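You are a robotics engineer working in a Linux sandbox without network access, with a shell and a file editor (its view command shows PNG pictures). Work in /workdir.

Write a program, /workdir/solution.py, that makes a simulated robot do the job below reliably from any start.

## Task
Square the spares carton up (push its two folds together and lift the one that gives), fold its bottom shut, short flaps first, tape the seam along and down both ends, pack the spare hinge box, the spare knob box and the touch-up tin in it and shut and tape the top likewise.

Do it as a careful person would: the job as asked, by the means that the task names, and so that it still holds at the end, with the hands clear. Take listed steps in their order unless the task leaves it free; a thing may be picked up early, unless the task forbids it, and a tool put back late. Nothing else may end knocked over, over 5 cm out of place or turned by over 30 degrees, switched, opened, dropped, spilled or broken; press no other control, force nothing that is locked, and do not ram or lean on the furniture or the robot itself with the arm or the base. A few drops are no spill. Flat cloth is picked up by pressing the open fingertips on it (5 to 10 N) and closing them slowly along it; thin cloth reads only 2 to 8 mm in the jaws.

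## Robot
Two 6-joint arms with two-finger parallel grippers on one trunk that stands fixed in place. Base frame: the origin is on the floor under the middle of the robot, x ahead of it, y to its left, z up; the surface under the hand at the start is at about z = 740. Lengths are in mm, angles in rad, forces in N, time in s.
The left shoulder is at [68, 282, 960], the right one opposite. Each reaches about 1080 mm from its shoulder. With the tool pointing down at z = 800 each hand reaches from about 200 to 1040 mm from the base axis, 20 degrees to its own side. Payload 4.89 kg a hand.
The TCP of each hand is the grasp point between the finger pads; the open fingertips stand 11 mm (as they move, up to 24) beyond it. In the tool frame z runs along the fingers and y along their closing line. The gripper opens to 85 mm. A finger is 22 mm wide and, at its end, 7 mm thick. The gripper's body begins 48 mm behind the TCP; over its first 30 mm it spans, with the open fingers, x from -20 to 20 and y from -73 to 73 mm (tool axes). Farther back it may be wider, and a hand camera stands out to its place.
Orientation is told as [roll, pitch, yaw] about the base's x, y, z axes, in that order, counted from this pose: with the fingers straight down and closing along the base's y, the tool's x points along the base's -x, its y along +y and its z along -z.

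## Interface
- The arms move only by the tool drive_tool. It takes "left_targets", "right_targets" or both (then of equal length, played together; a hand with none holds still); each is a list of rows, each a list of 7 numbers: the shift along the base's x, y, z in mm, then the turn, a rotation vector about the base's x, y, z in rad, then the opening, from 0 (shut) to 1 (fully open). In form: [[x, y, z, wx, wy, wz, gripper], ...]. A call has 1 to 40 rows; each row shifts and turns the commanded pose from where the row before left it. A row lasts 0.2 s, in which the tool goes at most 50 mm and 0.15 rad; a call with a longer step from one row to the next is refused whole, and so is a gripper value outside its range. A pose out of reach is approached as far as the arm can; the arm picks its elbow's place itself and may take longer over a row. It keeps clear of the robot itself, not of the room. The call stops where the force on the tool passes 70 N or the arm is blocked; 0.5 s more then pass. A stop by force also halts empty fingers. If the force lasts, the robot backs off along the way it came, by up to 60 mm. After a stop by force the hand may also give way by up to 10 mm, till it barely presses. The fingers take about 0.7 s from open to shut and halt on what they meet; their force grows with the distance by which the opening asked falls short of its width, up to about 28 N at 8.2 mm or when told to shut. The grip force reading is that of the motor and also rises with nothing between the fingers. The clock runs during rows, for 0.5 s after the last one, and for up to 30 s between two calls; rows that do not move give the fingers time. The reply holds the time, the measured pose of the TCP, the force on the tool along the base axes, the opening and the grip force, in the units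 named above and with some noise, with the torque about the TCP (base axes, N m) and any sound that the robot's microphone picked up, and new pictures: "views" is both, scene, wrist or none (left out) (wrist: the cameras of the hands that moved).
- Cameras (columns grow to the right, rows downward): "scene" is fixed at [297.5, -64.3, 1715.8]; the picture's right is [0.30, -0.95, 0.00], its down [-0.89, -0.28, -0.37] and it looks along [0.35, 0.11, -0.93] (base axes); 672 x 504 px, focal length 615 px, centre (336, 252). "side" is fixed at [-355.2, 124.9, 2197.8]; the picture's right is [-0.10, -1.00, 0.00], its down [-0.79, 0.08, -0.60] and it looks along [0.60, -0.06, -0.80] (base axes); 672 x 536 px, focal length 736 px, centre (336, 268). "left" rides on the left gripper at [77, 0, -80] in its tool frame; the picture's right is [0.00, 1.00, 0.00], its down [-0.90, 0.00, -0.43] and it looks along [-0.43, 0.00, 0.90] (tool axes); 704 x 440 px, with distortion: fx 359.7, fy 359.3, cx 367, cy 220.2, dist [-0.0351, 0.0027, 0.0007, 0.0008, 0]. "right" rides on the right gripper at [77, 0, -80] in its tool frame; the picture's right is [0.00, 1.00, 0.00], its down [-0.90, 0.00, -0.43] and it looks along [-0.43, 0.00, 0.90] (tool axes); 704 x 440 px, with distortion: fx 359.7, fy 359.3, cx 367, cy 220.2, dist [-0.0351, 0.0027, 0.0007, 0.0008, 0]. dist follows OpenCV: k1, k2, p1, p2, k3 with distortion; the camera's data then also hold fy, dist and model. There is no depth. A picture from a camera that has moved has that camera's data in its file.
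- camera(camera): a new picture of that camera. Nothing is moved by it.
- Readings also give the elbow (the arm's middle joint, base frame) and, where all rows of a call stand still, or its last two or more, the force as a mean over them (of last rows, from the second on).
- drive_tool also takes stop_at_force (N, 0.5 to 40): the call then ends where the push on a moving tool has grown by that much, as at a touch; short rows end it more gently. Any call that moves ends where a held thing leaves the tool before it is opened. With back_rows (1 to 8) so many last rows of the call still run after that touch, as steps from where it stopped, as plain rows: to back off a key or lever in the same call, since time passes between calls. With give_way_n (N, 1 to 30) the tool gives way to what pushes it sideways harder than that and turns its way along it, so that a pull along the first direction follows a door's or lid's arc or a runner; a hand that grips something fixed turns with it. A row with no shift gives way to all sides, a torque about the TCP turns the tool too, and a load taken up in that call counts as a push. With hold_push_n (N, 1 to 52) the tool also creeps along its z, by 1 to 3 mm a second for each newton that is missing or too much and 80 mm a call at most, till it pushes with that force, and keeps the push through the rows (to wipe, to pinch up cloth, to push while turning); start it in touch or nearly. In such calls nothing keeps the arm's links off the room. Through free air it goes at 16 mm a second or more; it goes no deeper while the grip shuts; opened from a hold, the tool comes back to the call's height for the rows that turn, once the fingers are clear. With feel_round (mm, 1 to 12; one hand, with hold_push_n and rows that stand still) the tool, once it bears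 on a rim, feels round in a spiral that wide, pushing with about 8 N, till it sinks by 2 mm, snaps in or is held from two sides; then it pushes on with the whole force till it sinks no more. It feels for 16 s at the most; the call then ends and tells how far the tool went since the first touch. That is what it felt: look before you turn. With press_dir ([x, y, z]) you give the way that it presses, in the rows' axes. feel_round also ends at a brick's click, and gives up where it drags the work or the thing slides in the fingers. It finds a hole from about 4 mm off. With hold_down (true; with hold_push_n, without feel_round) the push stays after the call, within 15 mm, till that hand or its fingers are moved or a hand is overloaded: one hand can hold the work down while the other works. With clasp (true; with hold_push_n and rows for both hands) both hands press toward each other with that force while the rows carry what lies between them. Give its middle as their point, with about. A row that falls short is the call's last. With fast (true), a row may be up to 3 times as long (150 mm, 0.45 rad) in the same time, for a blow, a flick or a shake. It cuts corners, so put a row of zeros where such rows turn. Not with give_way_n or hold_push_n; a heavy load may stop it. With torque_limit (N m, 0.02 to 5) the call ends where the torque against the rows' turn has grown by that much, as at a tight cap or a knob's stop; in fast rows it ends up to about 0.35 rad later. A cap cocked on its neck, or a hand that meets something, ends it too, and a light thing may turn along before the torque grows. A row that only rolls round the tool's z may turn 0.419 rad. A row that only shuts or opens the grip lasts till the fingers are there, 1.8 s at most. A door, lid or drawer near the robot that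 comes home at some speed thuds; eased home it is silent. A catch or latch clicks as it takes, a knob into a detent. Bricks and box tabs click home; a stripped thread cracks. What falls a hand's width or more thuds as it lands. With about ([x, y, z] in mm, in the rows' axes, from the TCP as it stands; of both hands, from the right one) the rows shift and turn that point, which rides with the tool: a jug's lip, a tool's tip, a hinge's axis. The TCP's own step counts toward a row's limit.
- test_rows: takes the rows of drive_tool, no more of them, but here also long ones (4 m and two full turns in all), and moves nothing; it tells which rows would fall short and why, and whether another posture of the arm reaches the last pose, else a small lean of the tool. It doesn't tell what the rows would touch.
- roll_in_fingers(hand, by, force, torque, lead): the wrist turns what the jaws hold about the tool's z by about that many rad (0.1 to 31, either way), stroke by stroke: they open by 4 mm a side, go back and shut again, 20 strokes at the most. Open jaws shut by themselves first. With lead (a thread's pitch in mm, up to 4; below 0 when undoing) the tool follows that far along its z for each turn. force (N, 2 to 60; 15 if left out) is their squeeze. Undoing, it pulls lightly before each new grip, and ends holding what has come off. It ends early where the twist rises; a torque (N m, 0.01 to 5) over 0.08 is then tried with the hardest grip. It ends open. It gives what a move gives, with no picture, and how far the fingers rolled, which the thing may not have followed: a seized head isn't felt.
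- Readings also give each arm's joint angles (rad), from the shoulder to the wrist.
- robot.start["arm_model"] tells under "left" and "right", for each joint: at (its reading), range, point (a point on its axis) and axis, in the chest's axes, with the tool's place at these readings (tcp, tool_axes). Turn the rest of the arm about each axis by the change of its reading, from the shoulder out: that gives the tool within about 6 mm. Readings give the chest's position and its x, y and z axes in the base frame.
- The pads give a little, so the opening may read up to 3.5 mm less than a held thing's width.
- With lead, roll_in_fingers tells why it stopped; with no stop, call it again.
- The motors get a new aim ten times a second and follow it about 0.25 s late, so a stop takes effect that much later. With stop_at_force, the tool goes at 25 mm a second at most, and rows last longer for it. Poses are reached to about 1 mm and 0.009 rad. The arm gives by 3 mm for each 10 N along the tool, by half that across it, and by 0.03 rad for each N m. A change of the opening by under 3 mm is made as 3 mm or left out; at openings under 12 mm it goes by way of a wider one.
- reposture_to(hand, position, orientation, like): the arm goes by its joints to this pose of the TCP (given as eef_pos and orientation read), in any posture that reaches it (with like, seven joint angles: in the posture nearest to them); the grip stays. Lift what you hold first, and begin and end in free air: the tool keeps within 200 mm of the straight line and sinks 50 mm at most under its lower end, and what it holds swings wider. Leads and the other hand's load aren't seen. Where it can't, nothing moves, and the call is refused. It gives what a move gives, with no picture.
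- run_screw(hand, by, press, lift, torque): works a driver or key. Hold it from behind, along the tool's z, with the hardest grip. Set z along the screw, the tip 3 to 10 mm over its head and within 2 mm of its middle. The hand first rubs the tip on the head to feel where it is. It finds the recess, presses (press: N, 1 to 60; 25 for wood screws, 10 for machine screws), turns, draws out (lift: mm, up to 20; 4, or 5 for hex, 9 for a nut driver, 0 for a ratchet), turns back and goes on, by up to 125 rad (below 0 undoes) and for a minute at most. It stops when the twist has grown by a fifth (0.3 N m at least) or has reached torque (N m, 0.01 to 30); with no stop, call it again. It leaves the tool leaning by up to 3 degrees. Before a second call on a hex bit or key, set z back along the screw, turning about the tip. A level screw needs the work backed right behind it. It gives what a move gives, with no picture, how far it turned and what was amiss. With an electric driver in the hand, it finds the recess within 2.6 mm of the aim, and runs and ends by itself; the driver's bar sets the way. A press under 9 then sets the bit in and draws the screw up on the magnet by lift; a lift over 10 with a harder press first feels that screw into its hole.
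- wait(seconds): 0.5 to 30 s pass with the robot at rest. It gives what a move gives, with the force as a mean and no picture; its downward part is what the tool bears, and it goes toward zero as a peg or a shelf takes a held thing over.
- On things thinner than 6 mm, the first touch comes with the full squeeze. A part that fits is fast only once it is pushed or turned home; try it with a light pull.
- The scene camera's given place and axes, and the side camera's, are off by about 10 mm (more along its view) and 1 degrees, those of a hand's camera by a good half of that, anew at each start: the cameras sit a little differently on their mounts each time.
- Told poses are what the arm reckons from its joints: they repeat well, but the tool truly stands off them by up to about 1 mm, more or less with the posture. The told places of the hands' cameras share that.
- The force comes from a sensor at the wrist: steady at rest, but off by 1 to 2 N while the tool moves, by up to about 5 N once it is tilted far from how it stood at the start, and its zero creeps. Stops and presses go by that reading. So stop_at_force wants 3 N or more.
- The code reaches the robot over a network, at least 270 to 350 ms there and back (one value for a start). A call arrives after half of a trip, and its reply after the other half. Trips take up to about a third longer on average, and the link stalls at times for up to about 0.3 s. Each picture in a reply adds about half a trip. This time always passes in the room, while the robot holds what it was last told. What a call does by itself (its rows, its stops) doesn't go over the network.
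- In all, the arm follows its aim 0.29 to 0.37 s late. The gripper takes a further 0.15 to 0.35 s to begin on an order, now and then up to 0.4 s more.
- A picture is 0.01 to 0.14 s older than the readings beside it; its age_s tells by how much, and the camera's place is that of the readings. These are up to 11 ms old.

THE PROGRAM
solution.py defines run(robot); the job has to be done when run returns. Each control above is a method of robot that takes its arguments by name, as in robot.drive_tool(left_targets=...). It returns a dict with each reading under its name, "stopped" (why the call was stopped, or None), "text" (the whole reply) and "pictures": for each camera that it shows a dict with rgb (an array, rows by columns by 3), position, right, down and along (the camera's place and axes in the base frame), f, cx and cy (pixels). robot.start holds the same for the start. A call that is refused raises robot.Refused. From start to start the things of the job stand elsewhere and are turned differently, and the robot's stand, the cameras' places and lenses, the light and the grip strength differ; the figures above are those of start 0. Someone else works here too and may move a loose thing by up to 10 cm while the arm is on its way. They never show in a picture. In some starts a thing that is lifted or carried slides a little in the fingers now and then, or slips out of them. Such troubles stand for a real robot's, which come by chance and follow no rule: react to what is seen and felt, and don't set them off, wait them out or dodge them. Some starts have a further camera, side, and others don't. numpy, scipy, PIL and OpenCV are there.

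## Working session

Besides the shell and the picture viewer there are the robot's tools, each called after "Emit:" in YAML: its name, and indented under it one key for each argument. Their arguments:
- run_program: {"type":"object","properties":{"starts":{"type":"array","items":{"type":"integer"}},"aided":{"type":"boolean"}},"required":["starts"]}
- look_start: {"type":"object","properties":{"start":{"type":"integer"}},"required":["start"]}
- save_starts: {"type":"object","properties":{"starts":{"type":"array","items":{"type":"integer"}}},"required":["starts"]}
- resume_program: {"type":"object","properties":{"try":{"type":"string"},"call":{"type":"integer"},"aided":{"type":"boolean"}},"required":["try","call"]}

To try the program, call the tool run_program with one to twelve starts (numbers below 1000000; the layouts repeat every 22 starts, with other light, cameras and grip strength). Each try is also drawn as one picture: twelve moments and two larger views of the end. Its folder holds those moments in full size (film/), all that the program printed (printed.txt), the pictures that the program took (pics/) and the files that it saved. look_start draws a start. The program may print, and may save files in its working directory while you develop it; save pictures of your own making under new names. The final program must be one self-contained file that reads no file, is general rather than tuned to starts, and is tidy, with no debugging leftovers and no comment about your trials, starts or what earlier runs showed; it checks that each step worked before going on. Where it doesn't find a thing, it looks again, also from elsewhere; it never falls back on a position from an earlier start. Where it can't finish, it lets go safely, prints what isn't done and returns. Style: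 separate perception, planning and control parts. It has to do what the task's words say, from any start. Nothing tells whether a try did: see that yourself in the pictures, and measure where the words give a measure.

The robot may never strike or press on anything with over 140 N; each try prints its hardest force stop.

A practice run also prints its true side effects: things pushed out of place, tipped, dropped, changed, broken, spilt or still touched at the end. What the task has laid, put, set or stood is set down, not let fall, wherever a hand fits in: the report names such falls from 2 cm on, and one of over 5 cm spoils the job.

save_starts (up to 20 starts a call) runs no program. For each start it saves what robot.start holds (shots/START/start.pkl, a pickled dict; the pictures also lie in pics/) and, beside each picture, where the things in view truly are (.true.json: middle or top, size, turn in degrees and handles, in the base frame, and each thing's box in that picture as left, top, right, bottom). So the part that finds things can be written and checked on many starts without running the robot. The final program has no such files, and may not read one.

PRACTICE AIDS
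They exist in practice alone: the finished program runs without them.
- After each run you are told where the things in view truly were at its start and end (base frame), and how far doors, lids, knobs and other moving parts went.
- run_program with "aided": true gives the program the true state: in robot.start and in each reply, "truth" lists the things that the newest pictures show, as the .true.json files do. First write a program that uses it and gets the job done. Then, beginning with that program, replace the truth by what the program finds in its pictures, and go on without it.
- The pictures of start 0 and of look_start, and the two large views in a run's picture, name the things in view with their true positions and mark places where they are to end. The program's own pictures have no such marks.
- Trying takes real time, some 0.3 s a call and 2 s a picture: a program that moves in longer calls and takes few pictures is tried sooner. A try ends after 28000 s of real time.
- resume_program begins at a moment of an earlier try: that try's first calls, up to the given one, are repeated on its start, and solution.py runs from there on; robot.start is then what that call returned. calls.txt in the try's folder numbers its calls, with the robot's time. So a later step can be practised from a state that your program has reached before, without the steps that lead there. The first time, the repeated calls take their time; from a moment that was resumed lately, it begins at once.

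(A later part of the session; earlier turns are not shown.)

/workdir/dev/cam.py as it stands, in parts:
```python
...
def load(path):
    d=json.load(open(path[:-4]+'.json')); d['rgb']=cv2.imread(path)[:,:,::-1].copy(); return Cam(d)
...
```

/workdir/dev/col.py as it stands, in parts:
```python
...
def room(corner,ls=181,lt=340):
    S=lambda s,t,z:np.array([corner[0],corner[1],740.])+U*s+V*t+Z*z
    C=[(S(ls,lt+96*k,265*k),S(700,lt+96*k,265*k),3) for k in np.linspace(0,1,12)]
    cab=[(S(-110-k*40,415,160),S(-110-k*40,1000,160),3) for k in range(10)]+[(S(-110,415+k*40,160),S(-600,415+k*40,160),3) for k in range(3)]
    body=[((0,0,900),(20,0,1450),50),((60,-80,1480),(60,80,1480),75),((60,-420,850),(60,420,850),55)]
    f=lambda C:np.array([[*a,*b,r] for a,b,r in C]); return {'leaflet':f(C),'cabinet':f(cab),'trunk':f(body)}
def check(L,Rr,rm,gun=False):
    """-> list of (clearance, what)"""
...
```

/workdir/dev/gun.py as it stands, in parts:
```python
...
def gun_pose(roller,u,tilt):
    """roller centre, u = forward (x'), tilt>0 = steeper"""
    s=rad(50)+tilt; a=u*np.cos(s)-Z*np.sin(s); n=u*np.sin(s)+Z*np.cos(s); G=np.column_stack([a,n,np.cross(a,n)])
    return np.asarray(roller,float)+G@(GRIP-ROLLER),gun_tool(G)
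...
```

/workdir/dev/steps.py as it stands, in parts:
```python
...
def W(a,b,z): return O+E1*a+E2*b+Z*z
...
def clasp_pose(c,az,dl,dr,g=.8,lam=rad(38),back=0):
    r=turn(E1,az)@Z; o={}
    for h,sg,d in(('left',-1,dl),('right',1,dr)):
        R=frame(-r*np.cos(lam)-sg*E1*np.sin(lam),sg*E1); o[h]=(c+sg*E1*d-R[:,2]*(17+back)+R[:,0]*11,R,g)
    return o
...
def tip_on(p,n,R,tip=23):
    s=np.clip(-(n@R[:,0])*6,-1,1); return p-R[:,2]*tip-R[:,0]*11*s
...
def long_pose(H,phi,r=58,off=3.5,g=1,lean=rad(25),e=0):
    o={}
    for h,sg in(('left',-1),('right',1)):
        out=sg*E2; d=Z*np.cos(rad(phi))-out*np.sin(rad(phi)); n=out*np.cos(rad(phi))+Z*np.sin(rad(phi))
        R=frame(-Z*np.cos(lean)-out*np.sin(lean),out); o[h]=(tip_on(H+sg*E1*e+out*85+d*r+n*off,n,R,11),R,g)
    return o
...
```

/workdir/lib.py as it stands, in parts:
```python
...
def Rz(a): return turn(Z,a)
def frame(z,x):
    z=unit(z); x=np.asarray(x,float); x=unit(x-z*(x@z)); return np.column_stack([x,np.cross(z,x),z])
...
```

```bash
cd /workdir; sed -i "s/for h,sg in((.left.,-1),(.right.,1)):\n        out=sg\*E2/XX/" dev/steps.py; python3 - <<'EOF'
s=open('/workdir/dev/steps.py').read()
s=s.replace("""        out=sg*E2; d=Z*np.cos""","""        out=-sg*E2; d=Z*np.cos""")
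open('/workdir/dev/steps.py','w').write(s)
EOF
cat > /tmp/t3.py <<'EOF'
for f in 'kin gun steps col'.split(): exec(open(f'/workdir/dev/{f}.py').read())
import pickle,sys
LAY=pickle.load(open('/tmp/lay.pkl','rb'))
def far_hold(top,az=45,el=45,e1=0,flip=-1):
    d=(E2*np.cos(rad(az))-E1*np.sin(rad(az)))*np.cos(rad(el))+Z*np.sin(rad(el)); R=frame(-d,flip*Z); return (tip_on(W(e1,62,top),Z,R,20),R)
def ev(cn,psi,s,t,which):
    global O,E1,E2
    O=np.array([*cn,740.])+U*s+V*t; E1=Rz(rad(psi))@X; E2=np.cross(Z,E1); rm=room(cn)
    G=lambda e,z,t:gun_pose(W(e,0,z),E1,rad(t)); res={}
    def add(k,L,R,gun=False,tag=''): c=check(L,R,rm,gun)[0]; res[k]=min(res.get(k,(999,'')),(c[0],str(tag)+c[1]))
    if 'c' in which:
      for A in (60,70):
        for z,az in ((88,A),(136,A),(136,A-90),(88,A-90),(54,A-90),(180,A-45),(150,A-90)):
            for d,bk in ((120,0),(140,60)):
                H=clasp_pose(W(0,0,z),rad(az),d,d,back=bk); add('clasp%d'%A,H['left'],H['right'],tag=(z,az,d))
        H=clasp_pose(W(0,0,88),rad(A),150,215,back=60); add('clasp%d'%A,H['left'],H['right'],tag='wide')
    for top in (187,101):
      if 'l' in which:
        for a in (0,45,88): H=long_pose(W(0,0,top),a,off=15 if a==0 else 3.5); add('long',H['left'],H['right'],tag=(top,a))
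      if 't' in which:
       for az,el,e1 in ((45,45,0),(60,50,0),(55,55,20),(30,55,0)):
        L=far_hold(top+3,az,el,e1)
        for g in ((60,top+10,45),(0,top+10,25),(-60,top+10,5),(-125,top+8,-10),(-130,top-55,-10),(-130,top-55,12)): add('tapeB%d,%d,%d'%(az,el,e1),L,G(*g),True,tag=g)
    return res
if __name__=='__main__':
 for psi,xc in ((-45,560),(-45,600),(-38,580)):
    print('psi',psi,'xc',xc); worst={}
    for k,(cn,c,T) in LAY.items():
        t=140; s=(xc-cn[0])*2**.5-t; r=ev(cn,psi,s,t,'clt')
        for n in r: worst.setdefault(n,[]).append((round(r[n][0]),k,r[n][1][:70]))
    for n in worst: w=sorted(worst[n]); print('  ',n,w[0],w[2][:2],w[10])
EOF
python3 /tmp/t3.py | sed 's/np.int64//g; s/np.float64//g'
```

```text
psi -45 xc 560
   clasp60 (-999, 12, '(136, -30, 140)right joint') (-999, 19) (-46, 21, 'wideleft w2-trunk')
   clasp70 (-44, 1, 'wideleft w1-trunk') (-43, 2) (-42, 12, '(136, 70, 140)left w2-trunk')
   long (18, 0, '(101, 88)L fing-R fing') (18, 2) (18, 10, '(101, 88)L fing-R fing')
   tapeB45,45,0 (-48, 12, '(-125, 109, -10)L upper-R w3') (-6, 1) (-6, 9, '(-60, 197, 5)L link-gun3')
   tapeB60,50,0 (-48, 12, '(-125, 109, -10)L upper-R w3') (-18, 1) (-18, 9, '(-60, 111, 5)L link-gun3')
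   tapeB55,55,20 (-52, 12, '(-125, 109, -10)L upper-R w3') (-10, 1) (-10, 9, '(0, 197, 25)L fing-gun3')
   tapeB30,55,0 (-53, 12, '(-125, 195, -10)L upper-R w3') (-5, 18) (-2, 7, '(-60, 197, 5)L fing-gun3')
psi -45 xc 600
   clasp60 (-999, 0, '(136, -30, 140)right joint') (-999, 2) (-999, 10, '(136, -30, 140)right joint')
   clasp70 (-999, 12, '(136, -20, 140)right joint') (-8, 0) (-4, 9, 'wideleft w1-trunk')
   long (18, 0, '(101, 88)L fing-R fing') (18, 2) (18, 10, '(101, 88)L fing-R fing')
   tapeB45,45,0 (-29, 1, '(-125, 109, -10)left w1-leaflet') (-6, 0) (-6, 9, '(-60, 197, 5)L link-gun3')
   tapeB60,50,0 (-18, 0, '(-60, 111, 5)L link-gun3') (-18, 2) (-18, 10, '(-60, 197, 5)L link-gun3')
   tapeB55,55,20 (-18, 12, '(-125, 195, -10)L upper-R w3') (-10, 1) (-10, 9, '(0, 197, 25)L fing-gun3')
   tapeB30,55,0 (-22, 12, '(-125, 195, -10)L upper-R w3') (-2, 0) (-2, 9, '(-60, 111, 5)L fing-gun3')
psi -38 xc 580
   clasp60 (-999, 0, '(136, -30, 140)right joint') (-999, 2) (-999, 10, '(136, -30, 140)right joint')
   clasp70 (-999, 0, '(136, -20, 140)right joint') (-999, 7) (-999, 21, '(150, -20, 140)right joint')
   long (18, 0, '(187, 88)L fing-R fing') (18, 2) (18, 10, '(101, 88)L fing-R fing')
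   tapeB45,45,0 (-6, 0, '(-60, 197, 5)L link-gun3') (-6, 2) (-6, 10, '(-60, 111, 5)L link-gun3')
   tapeB60,50,0 (-18, 0, '(-60, 197, 5)L link-gun3') (-18, 2) (-18, 10, '(-60, 111, 5)L link-gun3')
   tapeB55,55,20 (-10, 0, '(0, 197, 25)L fing-gun3') (-10, 2) (-10, 10, '(0, 111, 25)L fing-gun3')
   tapeB30,55,0 (-2, 0, '(-60, 197, 5)L fing-gun3') (-2, 2) (-2, 10, '(-60, 111, 5)L fing-gun3')
```

```bash
cd /workdir; cat > /tmp/t4.py <<'EOF'
for f in 'kin gun steps col'.split(): exec(open(f'/workdir/dev/{f}.py').read())
import pickle,sys
LAY=pickle.load(open('/tmp/lay.pkl','rb'))
_caps=caps
def caps(h,p,R,g=1):
    C=_caps(h,p,R,GG[h])
    if C is not None and GG[h]<.3: C[8,:3]=p-R[:,2]*50-R[:,1]*28; C[8,3:6]=p-R[:,2]*50+R[:,1]*28
    return C
GG={'left':1,'right':1}
def far_hold(top,az=45,el=45,e1=0,flip=-1):
    d=(E2*np.cos(rad(az))-E1*np.sin(rad(az)))*np.cos(rad(el))+Z*np.sin(rad(el)); R=frame(-d,flip*Z); return (tip_on(W(e1,70,top),Z,R,24),R)
def ev(cn,psi,s,t,A=55,lam=24):
    global O,E1,E2
    O=np.array([*cn,740.])+U*s+V*t; E1=Rz(rad(psi))@X; E2=np.cross(Z,E1); rm=room(cn)
    G=lambda e,z,t:gun_pose(W(e,0,z),E1,rad(t)); res={}
    def add(k,L,R,gun=False,tag=''): c=check(L,R,rm,gun)[0]; res[k]=min(res.get(k,(999,'')),(round(c[0]),str(tag)+c[1][:20]))
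    GG['left']=1
    for z,az in ((88,A),(136,A),(136,A-90),(54,A-90),(170,A-70)):
        for d,bk in ((120,0),(140,60)):
            H=clasp_pose(W(0,0,z),rad(az),d,d,back=bk,lam=rad(lam)); add('clasp',H['left'],H['right'],tag=(z,az,d))
    H=clasp_pose(W(0,0,88),rad(A),140,205,back=30,lam=rad(lam)); add('clasp',H['left'],H['right'],tag='wide')
    GG['left']=0
    for top in (187,101):
        L=far_hold(top+3,35,52,0)
        for g in ((-60,top+10,5),(-125,top+8,-10),(-130,top-55,-10)): add('tapeB',L,G(*g),True,tag=g)
    return res
if __name__=='__main__':
  for k in (0,1,3,12,16,19,7):
    cn=LAY[k][0]; print(k,np.round(cn))
    for psi in (-55,-45,-37):
      o=[]
      for xc in (560,590,620,650):
        t=140; s=(xc-cn[0])*2**.5-t; r=ev(cn,psi,s,t); o.append(f"{xc}: c{r['clasp'][0]} t{r['tapeB'][0]}"+(' ['+min(r.values())[1]+']' if min(r.values())[0]<10 else ''))
      print('  ',psi,*o,sep=' | ')
EOF
python3 /tmp/t4.py | sed 's/np.int64//g; s/np.float64//g'
```

```text
0 [248. 104.]
   | -55 | 560: c5 t-59 [(-125, 195, -10)L upper-R w3] | 590: c31 t-40 [(-125, 195, -10)L upper-R w3] | 620: c-999 t-24 [(136, -35, 140)right joint] | 650: c-999 t-14 [(136, -35, 140)right joint]
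   | -45 | 560: c-999 t8 [(136, -35, 140)right joint] | 590: c-999 t24 [(136, -35, 140)right joint] | 620: c-999 t21 [(136, -35, 140)right joint] | 650: c-999 t4 [(136, -35, 120)right joint]
   | -37 | 560: c-999 t14 [(136, -35, 140)right joint] | 590: c-999 t24 [(136, -35, 140)right joint] | 620: c-999 t24 [(136, -35, 120)right joint] | 650: c-999 t9 [(136, -35, 120)right joint]
1 [202.  -7.]
   | -55 | 560: c12 t0 [(-125, 109, -10)left w1-leaflet] | 590: c6 t-3 [(-125, 109, -10)left w1-leaflet] | 620: c2 t-4 [(-125, 109, -10)left w1-leaflet] | 650: c-999 t-6 [(136, -35, 140)right joint]
   | -45 | 560: c-10 t8 [wideright joint [-0.45  ] | 590: c-4 t-15 [(-125, 109, -10)left w1-leaflet] | 620: c-999 t-17 [(136, -35, 140)right joint] | 650: c-999 t-19 [(136, -35, 140)right joint]
   | -37 | 560: c-11 t19 [(136, 55, 120)right joint [-0.31  ] | 590: c-2 t-11 [(-125, 109, -10)left w1-leaflet] | 620: c-999 t-22 [(136, -35, 140)right joint] | 650: c-999 t-25 [(136, -35, 140)right joint]
3 [284. -81.]
   | -55 | 560: c16 t24 | 590: c10 t24 | 620: c5 t8 [(136, 55, 140)right joint [-0.54  ] | 650: c-999 t-5 [(136, -35, 140)right joint]
   | -45 | 560: c-13 t24 [wideright joint [-0.44  ] | 590: c-7 t24 [wideright joint [-0.46  ] | 620: c-999 t24 [(136, -35, 140)right joint] | 650: c-999 t-8 [(136, -35, 140)right joint]
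   | -37 | 560: c-12 t19 [(136, 55, 120)right joint [-0.29  ] | 590: c-999 t24 [(136, -35, 140)right joint] | 620: c-999 t24 [(136, -35, 140)right joint] | 650: c-999 t8 [(136, -35, 140)right joint]
12 [390.  35.]
   | -55 | 560: c-1 t-75 [(-125, 195, -10)L upper-R w3] | 590: c-999 t-72 [(136, -35, 140)right joint] | 620: c-999 t-62 [(136, -35, 140)right joint] | 650: c-999 t-51 [(136, -35, 140)right joint]
   | -45 | 560: c-999 t-51 [(136, -35, 140)right joint] | 590: c-999 t-26 [(136, -35, 140)right joint] | 620: c-999 t-2 [(136, -35, 120)right joint] | 650: c-999 t17 [(136, -35, 120)right joint]
   | -37 | 560: c-999 t4 [(136, -35, 120)right joint] | 590: c-999 t24 [(136, -35, 120)right joint] | 620: c-999 t24 [(136, -35, 120)right joint] | 650: c-999 t24 [(136, -35, 120)right joint]
16 [342. -87.]
   | -55 | 560: c15 t7 [(-125, 195, -10)L upper-R w3] | 590: c34 t20 | 620: c27 t24 | 650: c-999 t24 [(136, -35, 140)right joint]
   | -45 | 560: c10 t23 | 590: c2 t24 [(136, 55, 140)right joint [-0.38  ] | 620: c-999 t24 [(136, -35, 140)right joint] | 650: c-999 t24 [(136, -35, 140)right joint]
   | -37 | 560: c-12 t20 [wideright joint [-0.3   ] | 590: c-999 t24 [(136, -35, 140)right joint] | 620: c-999 t24 [(136, -35, 140)right joint] | 650: c-999 t24 [(136, -35, 140)right joint]
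19 [373.  -4.]
   | -55 | 560: c4 t-70 [(-125, 195, -10)L upper-R w3] | 590: c30 t-49 [(-125, 195, -10)L upper-R w3] | 620: c-999 t-33 [(136, -35, 140)right joint] | 650: c-999 t-22 [(136, -35, 140)right joint]
   | -45 | 560: c-999 t-4 [(136, -35, 140)right joint] | 590: c-999 t18 [(136, -35, 140)right joint] | 620: c-999 t24 [(136, -35, 140)right joint] | 650: c-999 t24 [(136, -35, 120)right joint]
   | -37 | 560: c-999 t20 [(136, -35, 140)right joint] | 590: c-999 t24 [(136, -35, 140)right joint] | 620: c-999 t24 [(136, -35, 120)right joint] | 650: c-999 t24 [(136, -35, 120)right joint]
7 [280.  62.]
   | -55 | 560: c6 t-52 [(-125, 195, -10)L upper-R w3] | 590: c32 t-33 [(-125, 195, -10)L upper-R w3] | 620: c-999 t-18 [(136, -35, 140)right joint] | 650: c-999 t-8 [(136, -35, 140)right joint]
   | -45 | 560: c-999 t16 [(136, -35, 140)right joint] | 590: c-999 t24 [(136, -35, 140)right joint] | 620: c-999 t24 [(136, -35, 140)right joint] | 650: c-999 t15 [(136, -35, 140)right joint]
   | -37 | 560: c-999 t11 [(136, -35, 140)right joint] | 590: c-999 t24 [(136, -35, 140)right joint] | 620: c-999 t24 [(136, -35, 140)right joint] | 650: c-999 t24 [(136, -35, 120)right joint]
```

```bash
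cd /workdir; cat > /tmp/t5.py <<'EOF'
exec(open('/tmp/t4.py').read().split("if __name__")[0])
def rng(cn,psi,xc,lam,h,t=140):
    global O,E1,E2
    s=(xc-cn[0])*2**.5-t
    O=np.array([*cn,740.])+U*s+V*t; E1=Rz(rad(psi))@X; E2=np.cross(Z,E1); rm=room(cn); o=[]
    for az in range(-80,81,10):
        r=[]
        for z in (88,150):
            for d,bk in ((120,0),(135,40)):
                H=clasp_pose(W(0,0,z),rad(az),d,d,back=bk,lam=rad(lam)); r.append(check(H['left'] if h=='left' else None,H['right'] if h=='right' else None,rm)[0])
        c=min(r); o.append('#' if c[0]>15 else 'R' if c[0]==-999 else 'j' if 'joint' in c[1] else c[1].split('-')[1][0])
    return ''.join(o)
print('az -80..80')
for k in (0,1,3,12,16):
    cn=LAY[k][0]
    for psi,xc in ((-45,580),(-45,620),(-60,560),(-75,540),(-90,540)):
        print(k,psi,xc,*[f'{lam}: L {rng(cn,psi,xc,lam,"left")} R {rng(cn,psi,xc,lam,"right")}' for lam in (24,38,55)],sep=' | ')
EOF
python3 /tmp/t5.py
```

```text
az -80..80
0 | -45 | 580 | 24: L ##############ttt R RRRRR############ | 38: L c############tttt R RRRRR########jjjj | 55: L ##############jjj R RRRRRR#####jj####
0 | -45 | 620 | 24: L ll############### R RRRRRR########### | 38: L cc############### R RRRRRR#######jjj# | 55: L ################j R RRRRRRR###jjj####
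0 | -60 | 560 | 24: L lll###########tt# R RRR############## | 38: L ###############jj R RRR############## | 55: L cc###########jjjj R R###########jjjj#
0 | -75 | 540 | 24: L lllll##########jj R j###############j | 38: L ll############jjj R ################# | 55: L c#############jjj R #################
0 | -90 | 540 | 24: L llllll#########jj R ###############jj | 38: L llllll#########jj R ###############jj | 55: L llllll##########c R ################j
1 | -45 | 580 | 24: L ll#############tj R RRRR#########jjj# | 38: L cccc##########ttt R RRRR#######jjj### | 55: L cccc############# R RRRRR#####jj#####
1 | -45 | 620 | 24: L lll#############j R RRRRR#######jjjj# | 38: L ll############### R RRRRRR#####jj#### | 55: L ################# R RRRRRRR##jjj#####
1 | -60 | 560 | 24: L llll###########tt R RR############### | 38: L lll############## R RR###########jjj# | 55: L cccccccc########j R ##########jjj####
1 | -75 | 540 | 24: L lllll############ R ################# | 38: L lllll###########j R ###############jj | 55: L lllccccccccc###jj R ############jjj##
1 | -90 | 540 | 24: L llllll########### R ##############jjj | 38: L lllllll#####c###j R ###############jj | 55: L llllllllccccccccc R #############jj##
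3 | -45 | 580 | 24: L ccc############tt R RRRR#########jjj# | 38: L ccccc#########ttt R RRRR#######jjj### | 55: L cccc############# R RRRRR#####jj#####
3 | -45 | 620 | 24: L cc##############j R RRRRR#######jjjj# | 38: L ccccc############ R RRRRRR#####jj#### | 55: L cccc############# R RRRRRRR##jjj#####
3 | -60 | 560 | 24: L ###############tt R RR############### | 38: L ccccc############ R RR###########jjj# | 55: L ccccccc#########j R ###########jj####
3 | -75 | 540 | 24: L lll############## R ################j | 38: L ################j R ################j | 55: L ccccccccccc####jj R ############jjj##
3 | -90 | 540 | 24: L lllll###########j R ##############jjj | 38: L llll#######cc###j R ###############jj | 55: L #######cccccccccc R #############jj##
12 | -45 | 580 | 24: L cc############ttt R RRRRRR########### | 38: L cc###########tttj R RRRRRR##########j | 55: L #########jj#jjjjj R RRRRRR#####jjj###
12 | -45 | 620 | 24: L cc############### R RRRRRR########### | 38: L cc############### R RRRRRRR#######jj# | 55: L ##############jjj R RRRRRRR####jjj###
12 | -60 | 560 | 24: L ccc###########ttj R RRRR############# | 38: L ccc#########jjjjj R RRRj############# | 55: L cccc######jjjjjjj R RR############jj#
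12 | -75 | 540 | 24: L c############jjjj R Rj##############j | 38: L cccc########jjjjj R ################# | 55: L cccccc######jjjjj R #################
12 | -90 | 540 | 24: L ###############jj R ################j | 38: L ccc#############j R ################j | 55: L cccccccc######### R ################j
16 | -45 | 580 | 24: L ccc############tt R RRRR##########jj# | 38: L cccc##########ttt R RRRRR#######jjj## | 55: L ccc############## R RRRRR#####jj#####
16 | -45 | 620 | 24: L ccc#############j R RRRRR########jjjj | 38: L cccc############# R RRRRRR#####jjj### | 55: L ccc############## R RRRRRRR###jj#####
16 | -60 | 560 | 24: L c##############tt R RRj############## | 38: L ccc############## R RR############jj# | 55: L cccccc#########jj R ###########jjj###
16 | -75 | 540 | 24: L ################j R ################j | 38: L c##############jj R ################# | 55: L cccccccccc####jjj R #############jjj#
16 | -90 | 540 | 24: L ll##############j R ###############jj | 38: L ################j R ################j | 55: L c#######ccccccccc R #################
```

```bash
cd /workdir; grep -h STOP runs/*/printed.txt | sed 's/[0-9.]\+/N/g' | sort | uniq -c; cat runs/019_start0/printed.txt | cut -c1-260; cat runs/018_start0/printed.txt | cut -c1-260; python3 - <<'EOF'
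import json,glob,collections
S=collections.defaultdict(set)
for f in glob.glob('/workdir/shots/*/pics/*.true.json'):
    for t in json.load(open(f))['things']:
        if 'size' in t: S[t['name']].add((tuple(t['size']),tuple(t.get('foot_top_z',()))))
for k in S: print(k,S[k])
EOF
```

```text
      4 STOP stopped in row N (left hand): the arm was blocked (forearm on something outside); the commanded pose is now the measured one
      4 STOP stopped in row N (left hand): the force on the tool changed by as much as was asked; the commanded pose now lies on the row's line, as far along as the tool got
      2 STOP stopped in row N (left hand): the held thing left the tool; the commanded pose is now the measured one
     12 STOP stopped in row N (right hand): the force on the tool changed by as much as was asked; the commanded pose now lies on the row's line, as far along as the tool got
      1 STOP stopped in row N (right hand): the force on the tool passed its limit at N N (the readings are from after the stop); the commanded pose is now the measured one
      1 STOP stopped in row N (right hand): the held thing left the tool; the commanded pose is now the measured one
[-0.06  0.67  2.48  3.9   0.87 -1.63] [-0.27  0.63  2.55  3.77  0.73 -1.85]
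near #4 | l p[535 149 833] F[-0.1, 3.6, 3.6] T[0.26, 0.29, -0.11] w69.1/0.6 | r p[ 536 -150  834] F[-0.4, -3.9, 2.5] T[0.03, 0.06, -0.08] w68.4/1.0
 #5 [540, 24, 742] y-89 t0 bbf=0 btf=0 bw=106 fbf=0 ftf=0.1 lbf=-0 ltf=-0 lw=74 rbf=-0 rtf=-0 rw=74
clasp #6 | l p[536 142 833] F[0.8, 4.1, 2.0] T[0.21, 0.25, -0.18] w69.1/1.0 | r p[ 536 -144  834] F[-0.2, -3.7, 3.3] T[-0.01, 0.08, -0.08] w68.4/1.1
 #7 [541, 4, 742] y-89 t0 bbf=0 btf=0 bw=92.9 fbf=0 ftf=0.1 lbf=-0 ltf=-0 lw=87.1 rbf=-0 rtf=-0 rw=87.1
clasp #8 | l p[536 141 833] F[0.5, 9.9, 1.4] T[0.13, 0.25, -0.03] w69.1/1.0 | r p[ 536 -143  834] F[-0.7, -10.2, 1.8] T[-0.03, 0.04, -0.17] w68.4/1.7
 #9 [542, 2, 742] y-89 t0 bbf=0 btf=0 bw=91.9 fbf=0 ftf=0.1 lbf=-0 ltf=-0 lw=88.1 rbf=-0 rtf=-0 rw=88.1
up #11 | l p[545 141 895] F[1.9, 10.9, 1.0] T[0.1, 0.04, -0.13] w69.1/0.8 | r p[ 546 -143  895] F[0.8, -8.8, -0.5] T[-0.24, 0.0, 0.21] w68.4/1.2
 #12 [453, 2, 889] y-90 t90 bbf=0 btf=0 bw=91.8 fbf=0 ftf=0.1 lbf=-0 ltf=-0 lw=88.2 rbf=-0 rtf=-0 rw=88.2
down #13 | l p[546 141 882] F[1.5, 10.1, 2.7] T[0.04, 0.09, -0.25] w69.1/1.7 | r p[ 546 -143  882] F[1.4, -6.3, 4.4] T[-0.24, -0.16, 0.18] w69.1/3.1
 #14 [453, 2, 878] y-90 t90 bbf=0 btf=-0.1 bw=91.2 fbf=0 ftf=0.3 lbf=-0 ltf=-0 lw=88.8 rbf=-0 rtf=-0 rw=88.8
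STOP stopped in row 3 (right hand): the held thing left the tool; the commanded pose is now the measured one
 #17 [452, 1, 876] y-89 t90 bbf=0 btf=-0.1 bw=91.9 fbf=0 ftf=0.3 lbf=-0 ltf=-0 lw=88.1 rbf=-0 rtf=-0 rw=88.1
100 #1 | l p[540 146 767] F[1.0, 0.1, -1.4] T[0.11, 0.13, -0.06] w34.8/0.1 | r p[539 -94 930] F[0.3, -0.6, 2.4] T[-0.14, 0.03, -0.04] w34.1/0.5
130 #3 | r p[539 -13 893] F[0.5, 0.0, 0.8] T[-0.11, 0.13, -0.08] w34.1/0.6
 #4 [541, 11, 742] y-90 t0 bbf=0 btf=0 bw=52.9 fbf=0 ftf=0.1 lbf=-0 ltf=-0 lw=127.1 rbf=-0 rtf=-0 rw=127.1
 #7 [541, 11, 742] y-90 t0 bbf=0 btf=0 bw=114.6 fbf=0 ftf=0.1 lbf=-0 ltf=-0 lw=65.4 rbf=-0 rtf=-0 rw=65.4
STOP stopped in row 3 (left hand): the arm was blocked (forearm on something outside); the commanded pose is now the measured one
[-0.26  0.64  1.93  0.97  0.26 -1.6 ] [-0.43  0.67  1.91  0.99  0.44 -1.59]
STOP stopped in row 6 (left hand): the arm was blocked (forearm on something outside); the commanded pose is now the measured one
near #11 | l p[545 158 863] F[2.1, -0.3, 2.3] T[0.32, 0.04, -0.27] w85.2/0.0 | r p[ 539 -212  850] F[-1.6, 1.2, 2.4] T[-0.33, -0.02, -0.17] w85.2/0.0
 #12 [541, 11, 742] y-90 t0 bbf=0 btf=0 bw=114.6 fbf=0 ftf=0.1 lbf=-0 ltf=-0 lw=65.4 rbf=-0 rtf=-0 rw=65.4
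STOP stopped in row 6 (left hand): the arm was blocked (forearm on something outside); the commanded pose is now the measured one
clasp #13 | l p[548 156 874] F[2.2, -0.3, 1.6] T[0.2, 0.06, -0.28] w85.2/0.0 | r p[ 540 -201  846] F[-1.0, 1.2, 2.7] T[-0.39, -0.02, -0.08] w85.2/0.0
 #14 [541, 11, 742] y-90 t0 bbf=0 btf=0 bw=114.6 fbf=0 ftf=0.1 lbf=-0 ltf=-0 lw=65.4 rbf=-0 rtf=-0 rw=65.4
spares carton {((240.0, 101.0, 4.0), (740.0, 743.0))}
spare hinge box {((100.0, 54.0, 40.0), (740.0, 780.0))}
spares carton inside {((228.0, 158.0), ())}
spare knob box {((85.0, 52.0, 40.0), (740.0, 780.0))}
touch-up tin {((52.0, 52.0, 42.0), (740.0, 782.0))}
carton leaflet {((420.0, 193.0, 265.0), (740.0, 1005.0))}
red tape gun {((307.0, 125.0, 58.0), (740.0, 798.0))}
```

```bash
cd /workdir; cat runs/017_start0/printed.txt | cut -c1-230; for k in 012 013 014 015; do echo == $k; cat runs/${k}_start0/printed.txt | cut -c1-200 | head -24; done
```

```text
grip #2 | l p[510 282 767] F[-0.5, 0.3, 1.4] T[0.02, 0.03, 0.04] w51.1/12.8
grip #7 | l p[510 138 767] F[0.1, -0.2, 0.5] T[0.01, 0.02, 0.01] w51.6/16.8
grip #12 | l p[373  84 767] F[-0.1, 0.3, 0.5] T[-0.1, 0.0, 0.0] w53.3/12.6
folds #18 | l p[568  69 765] F[-2.0, 2.6, 1.0] T[-0.04, -0.01, 0.01] w34.8/0.4 | r p[ 874 -237  765] F[2.4, -1.8, -0.3] T[-0.03, 0.01, 0.04] w34.1/0.1
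slid #19 | l p[541 132 765] F[0.2, 1.6, 0.3] T[0.05, 0.03, -0.03] w34.8/0.1 | r p[ 539 -302  764] F[0.4, -1.5, -0.6] T[-0.06, 0.05, -0.04] w34.1/0.0
 #20 gun[976, -327, 769] y55 t0 [541, 0, 742] y-90 t0 bbf=0 btf=0 bw=178 fbf=0 ftf=0.1 lbf=0 ltf=0 lw=2
R in #21 | l p[540 132 765] F[0.2, 4.4, 0.2] T[0.11, 0.03, -0.06] w34.8/0.1 | r p[ 539 -301  767] F[0.6, -4.0, -1.3] T[-0.16, 0.05, -0.03] w34.1/0.0
R in #22 | l p[541 132 764] F[0.3, 9.5, 0.1] T[0.19, 0.09, -0.02] w34.8/0.1 | r p[ 539 -301  769] F[0.2, -9.2, -0.7] T[-0.22, -0.03, 0.06] w34.1/0.1
R in #23 | l p[541 132 764] F[0.3, 12.5, 0.2] T[0.28, 0.07, -0.02] w34.8/0.1 | r p[ 540 -301  771] F[0.1, -12.6, -0.7] T[-0.26, -0.02, 0.04] w34.1/0.8
R in #24 | l p[541 132 764] F[0.4, 17.0, 1.4] T[0.35, 0.04, -0.1] w34.8/0.5 | r p[ 540 -300  773] F[0.8, -16.7, -0.9] T[-0.34, 0.0, 0.02] w34.1/0.1
off left [ 0.89  8.12 -0.8 ]
R in #25 | l p[541 132 764] F[0.4, 20.4, 0.4] T[0.4, 0.06, -0.06] w34.8/0.1 | r p[ 540 -300  776] F[0.6, -20.9, -0.5] T[-0.37, 0.04, 0.07] w34.1/0.4
R in #26 | l p[541 131 764] F[-0.5, 23.0, 2.7] T[0.42, 0.02, -0.11] w34.8/0.1 | r p[ 539 -300  778] F[0.5, -23.9, -0.2] T[-0.4, -0.02, 0.05] w34.1/0.1
R in #27 | l p[541 131 764] F[0.2, 24.4, 0.5] T[0.49, 0.01, -0.03] w34.8/0.1 | r p[ 540 -300  780] F[-0.3, -25.0, 0.8] T[-0.46, -0.03, 0.08] w34.1/0.5
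 #28 gun[976, -327, 769] y55 t0 [542, 0, 742] y-90 t0 bbf=-0 btf=-0 bw=172.7 fbf=0 ftf=0.1 lbf=-0 ltf=-0 lw=7.3
== 012
[-0.37  1.    1.21  2.47  0.77  1.92]
grip #3 | l p[ 552  315 1077] F[0.4, 0.1, 0.1] T[-0.02, 0.04, 0.0] w85.2/0.1 | r p[ 958 -382  769] F[-1.0, -0.7, 3.1] T[0.05, -0.32, 0.05] w23.3/27.4
lift #4 | l p[ 553  315 1077] F[0.0, -0.1, 0.1] T[0.01, -0.02, 0.01] w85.2/0.0 | r p[ 958 -382  889] F[-0.9, -0.7, -2.8] T[-0.34, 0.1, -0.04] w23.3/27.2
 #5 gun[976, -326, 889] y55 t0 [661, -25, 742] y-45 t0 bbf=0 btf=0 bw=178 ltf=0 rbf=-0 rw=2
 #7 gun[826, -327, 1009] y55 t0 [661, -25, 742] y-45 t0 bbf=0 btf=0 bw=178 fbf=0 ltf=0 rbf=-0 rw=2
[ 0.1   0.47  1.67  2.95  1.39 -0.77]
up #9 | l p[ 553  315 1077] F[0.1, 0.0, 0.1] T[-0.02, 0.0, 0.0] w85.2/0.1 | r p[ 802 -165 1039] F[-0.6, -1.0, -2.9] T[0.22, 0.23, 0.07] w23.3/26.9
 #10 gun[829, -191, 997] y-45 t90 [661, -25, 742] y-45 t0 bbf=0 btf=0 bw=178 fbf=0 ftf=0 ltf=0 lw=2 rbf=-0 rw=2
STOP stopped in row 8 (left hand): the force on the tool changed by as much as was asked; the commanded pose now lies on the row's line, as far along as the tool got
hold #13 | l p[583  52 762] F[-0.4, -0.4, 7.5] T[0.06, 0.18, 0.02] w85.2/0.1 | r p[ 802 -165 1039] F[-0.5, -0.9, -2.6] T[0.21, 0.27, 0.07] w23.3/27.9
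over #15 | l p[583  52 762] F[-0.3, -0.4, 7.8] T[0.06, 0.18, 0.03] w85.2/0.2 | r p[ 801 -165  972] F[-0.7, -1.0, -2.2] T[0.19, 0.3, 0.08] w23.3/27.5
STOP stopped in row 11 (right hand): the force on the tool changed by as much as was asked; the commanded pose now lies on the row's line, as far along as the tool got
touch #16 | r p[ 801 -165  958] F[-0.8, -0.5, -0.3] T[0.06, 0.14, 0.0] w23.3/27.2
time_s: 41.1
left_eef_pos: [583.2, 52.2, 762.2]
left_orientation: [-0.002, 0.541, 2.358]
left_contact_force: [0.7, -0.7, 2.5]
left_torque: [0.08, 0.14, 0.03]
left_width: 85.2
left_grip_force: 0.2
left_joint angles: [0.311, 0.688, 0.0, 2.084, 3.264, 1.335, 2.728]
left_elbow: [314.9, 331.1, 1287.9]
ri
press #17 | r p[ 801 -164  957] F[-1.1, 0.2, 3.1] T[0.03, 0.11, 0.01] w23.3/27.2
== 013
[ 0.38  0.68  1.68  2.91  1.32 -0.36]
over 45 #2 | r p[ 803 -167  970] F[-1.1, -0.2, -2.8] T[-0.02, 0.01, -0.06] w23.3/27.3
[-0.01  0.56  1.61  2.7   1.03 -0.62]
STOP stopped in row 10 (right hand): the force on the tool changed by as much as was asked; the commanded pose now lies on the row's line, as far along as the tool got
press #4 | r p[ 802 -167  957] F[-0.5, -0.7, 0.4] T[0.07, 0.1, 0.0] w23.3/27.0
pull #6 | r p[ 788 -153  958] F[-0.1, -1.8, 4.2] T[0.14, 0.19, 0.03] w23.3/27.5
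pull #7 | r p[ 774 -139  958] F[0.0, -1.3, 4.3] T[0.23, 0.17, 0.01] w23.3/26.9
lift #8 | r p[ 774 -139  971] F[-0.5, -0.7, -3.0] T[0.06, 0.04, -0.01] w23.3/26.7
over 65 #10 | r p[ 848 -212  940] F[-0.9, 0.2, -2.4] T[-0.21, -0.09, -0.07] w23.3/26.7
[-0.13  0.72  1.38  2.34  0.76 -0.64]
STOP stopped in row 10 (right hand): the force on the tool changed by as much as was asked; the commanded pose now lies on the row's line, as far along as the tool got
press #12 | r p[ 847 -212  926] F[0.1, 0.0, 1.8] T[0.09, 0.15, -0.06] w23.3/27.5
pull #14 | r p[ 833 -198  927] F[0.1, -0.4, 3.0] T[0.38, 0.33, -0.08] w23.3/26.8
pull #15 | r p[ 820 -185  927] F[0.4, -0.8, 3.9] T[0.37, 0.34, -0.02] w23.3/27.5
lift #16 | r p[ 820 -184  940] F[-0.8, -0.4, -2.9] T[-0.1, -0.1, -0.05] w23.3/27.2
over 80 #18 | r p[ 875 -240  905] F[-0.8, 0.5, -2.3] T[-0.32, -0.16, -0.06] w23.3/27.1
[-0.19  0.87  1.19  2.03  0.61 -0.73]
STOP stopped in row 10 (right hand): the force on the tool changed by as much as was asked; the commanded pose now lies on the row's line, as far along as the tool got
press #20 | r p[ 876 -240  892] F[0.2, -0.2, 1.9] T[0.13, 0.34, -0.01] w23.3/27.7
pull #22 | r p[ 861 -226  892] F[0.5, -0.6, 2.1] T[0.2, 0.35, 0.02] w22.8/27.7
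pull #23 | r p[ 847 -212  892] F[-0.3, -0.1, 3.0] T[0.15, 0.4, 0.01] w22.8/27.0
lift #24 | r p[ 847 -212  906] F[-0.6, 0.1, -2.9] T[-0.24, -0.16, -0.05] w23.3/27.7
 #26 gun[832, -195, 853] y135 t90 [661, -25, 742] y-45 t0 bbf=0 btf=0 bw=178 fbf=0 ftf=-0 lbf=0 ltf=0 lw=2
== 014
STOP stopped in row 10 (right hand): the force on the tool changed by as much as was asked; the commanded pose now lies on the row's line, as far along as the tool got
press 30 #4 | r p[ 765 -130  963] F[-1.4, -1.2, 9.7] T[0.16, 0.27, 0.06] w23.3/27.3
pull #5 | r p[ 752 -117  964] F[1.2, -2.3, 11.3] T[-0.23, -0.1, 0.07] w23.3/27.5
pull #6 | r p[ 738 -103  964] F[0.7, -2.0, 11.4] T[-0.15, -0.06, 0.09] w23.3/26.9
lift #7 | r p[ 738 -102  978] F[-0.8, -0.3, -3.1] T[0.11, 0.1, -0.02] w23.3/26.7
STOP stopped in row 3 (right hand): the force on the tool changed by as much as was asked; the commanded pose now lies on the row's line, as far along as the tool got
press 89 #11 | r p[ 890 -253  882] F[0.1, 0.5, 7.9] T[-0.16, 0.15, -0.07] w23.3/26.9
pull #12 | r p[ 877 -242  883] F[1.6, -3.3, 8.5] T[-0.43, -0.14, -0.03] w23.3/26.8
pull #13 | r p[ 863 -228  884] F[2.1, -4.2, 10.4] T[-0.4, -0.09, 0.02] w23.3/27.6
lift #14 | r p[ 862 -225  898] F[-0.6, 0.3, -3.0] T[-0.28, -0.2, -0.05] w23.3/26.7
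STOP stopped in row 10 (right hand): the force on the tool changed by as much as was asked; the commanded pose now lies on the row's line, as far along as the tool got
press 30 #18 | r p[660 -25 963] F[-1.8, -1.1, 8.1] T[0.12, 0.22, 0.02] w23.3/27.0
pull #19 | r p[646 -12 962] F[0.4, -1.5, 7.3] T[-0.01, 0.07, 0.08] w23.3/27.1
pull #20 | r p[632   3 962] F[0.3, -1.0, 5.0] T[0.02, 0.1, 0.04] w23.3/27.4
lift #21 | r p[633   3 977] F[-0.5, -0.4, -3.2] T[0.11, 0.14, -0.01] w23.3/27.3
STOP stopped in row 9 (right hand): the force on the tool changed by as much as was asked; the commanded pose now lies on the row's line, as far along as the tool got
press 80 #25 | r p[ 770 -134  893] F[-0.1, 0.4, 5.3] T[-0.16, 0.21, -0.03] w22.8/27.8
pull #26 | r p[ 756 -121  894] F[0.4, -0.8, 4.7] T[-0.19, 0.16, 0.03] w22.8/27.3
pull #27 | r p[ 742 -106  894] F[0.3, -1.0, 5.4] T[-0.16, 0.19, 0.03] w22.8/27.5
lift #28 | r p[ 742 -105  911] F[-0.7, 0.1, -3.0] T[-0.23, -0.17, -0.06] w22.8/27.1
 #30 gun[726, -88, 858] y135 t90 [661, -25, 742] y-45 t0 bbf=0 btf=0 bw=178 fbf=0 ftf=0 lbf=0 ltf=0 lw=2
== 015
 #1 gun[976, -327, 769] y55 t0 [661, -25, 742] y-45 t0 bbf=-0 btf=-0 bw=173.9 fbf=0 lbf=-0 ltf=-0 lw=6.2 rbf=-0 rtf=-0 rw=6.2
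finger rel corner [-11.1   -0.85  15.49]
 #2 | l p[566  67 765] F[-7.2, 7.2, 3.0] T[0.06, 0.08, 0.02] w34.1/0.0 | r p[ 869 -231  814] F[7.6, -7.1, 0.8] T[-0.17, -0.08, 0.06] w33.6/0.1
 #3 gun[976, -327, 769] y55 t0 [661, -24, 742] y-45 t0 bbf=-0 btf=-0 bw=161.4 fbf=0 lbf=-0 ltf=-0 lw=18.6 rbf=-0 rtf=-0 rw=18.6
 #4 | l p[559  75 768] F[-3.1, 3.0, -0.7] T[-0.24, -0.28, 0.02] w34.1/0.3 | r p[728 -91 927] F[3.0, -2.7, 2.7] T[-0.05, 0.02, 0.0] w33.6/0.1
 #5 [662, -26, 749] y-45 t4 bbf=-0 btf=-0 bw=75.8 fbf=0 ftf=0 lbf=-0 ltf=-0 lw=104.2 rbf=-0 rtf=-0 rw=104.2
left off #6 | l p[541  92 773] F[0.6, -0.6, 0.0] T[0.11, 0.08, 0.0] w34.1/0.0 | r p[727 -90 926] F[0.4, -0.6, 1.8] T[-0.02, 0.09, -0.04] w33.6/0.5
 #7 [662, -26, 742] y-45 t0 bbf=0 btf=0 bw=78.8 fbf=0 ftf=0 lbf=-0 ltf=-0 lw=101.2 rbf=-0 rtf=-0 rw=101.2
130 #9 | r p[669 -31 890] F[-0.3, -0.5, 1.8] T[0.05, 0.12, -0.02] w33.6/0.1
 #10 [657, -22, 742] y-45 t0 bbf=0 btf=0 bw=50.1 fbf=0 ftf=0 lbf=-0 ltf=-0 lw=129.9 rbf=-0 rtf=-0 rw=129.9
off right [ 7.02 -2.83 27.01]
148 #11 | r p[651 -11 878] F[15.6, -20.3, 64.2] T[-0.65, 0.36, 0.06] w34.1/0.7
 #12 [648, -9, 742] y-45 t0 bbf=0 btf=0 bw=45 fbf=0 ftf=0 lbf=-0 ltf=-0 lw=135 rbf=-0 rtf=-0 rw=135
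STOP stopped in row 2 (right hand): the force on the tool passed its limit at 74 N (the readings are from after the stop); the commanded pose is now the measured one
70 #13 | r p[651 -11 879] F[-0.5, -3.8, 9.0] T[0.03, 0.11, 0.0] w33.6/0.0
 #14 [648, -9, 742] y-45 t0 bbf=0 btf=0 bw=45 fbf=0 ftf=0 lbf=-0 ltf=-0 lw=135 rbf=-0 rtf=-0 rw=135
 #16 [648, -9, 742] y-45 t0 bbf=0 btf=0 bw=82.6 fbf=0 ftf=0 lbf=-0 ltf=-0 lw=97.4 rbf=-0 rtf=-0 rw=97.4
```

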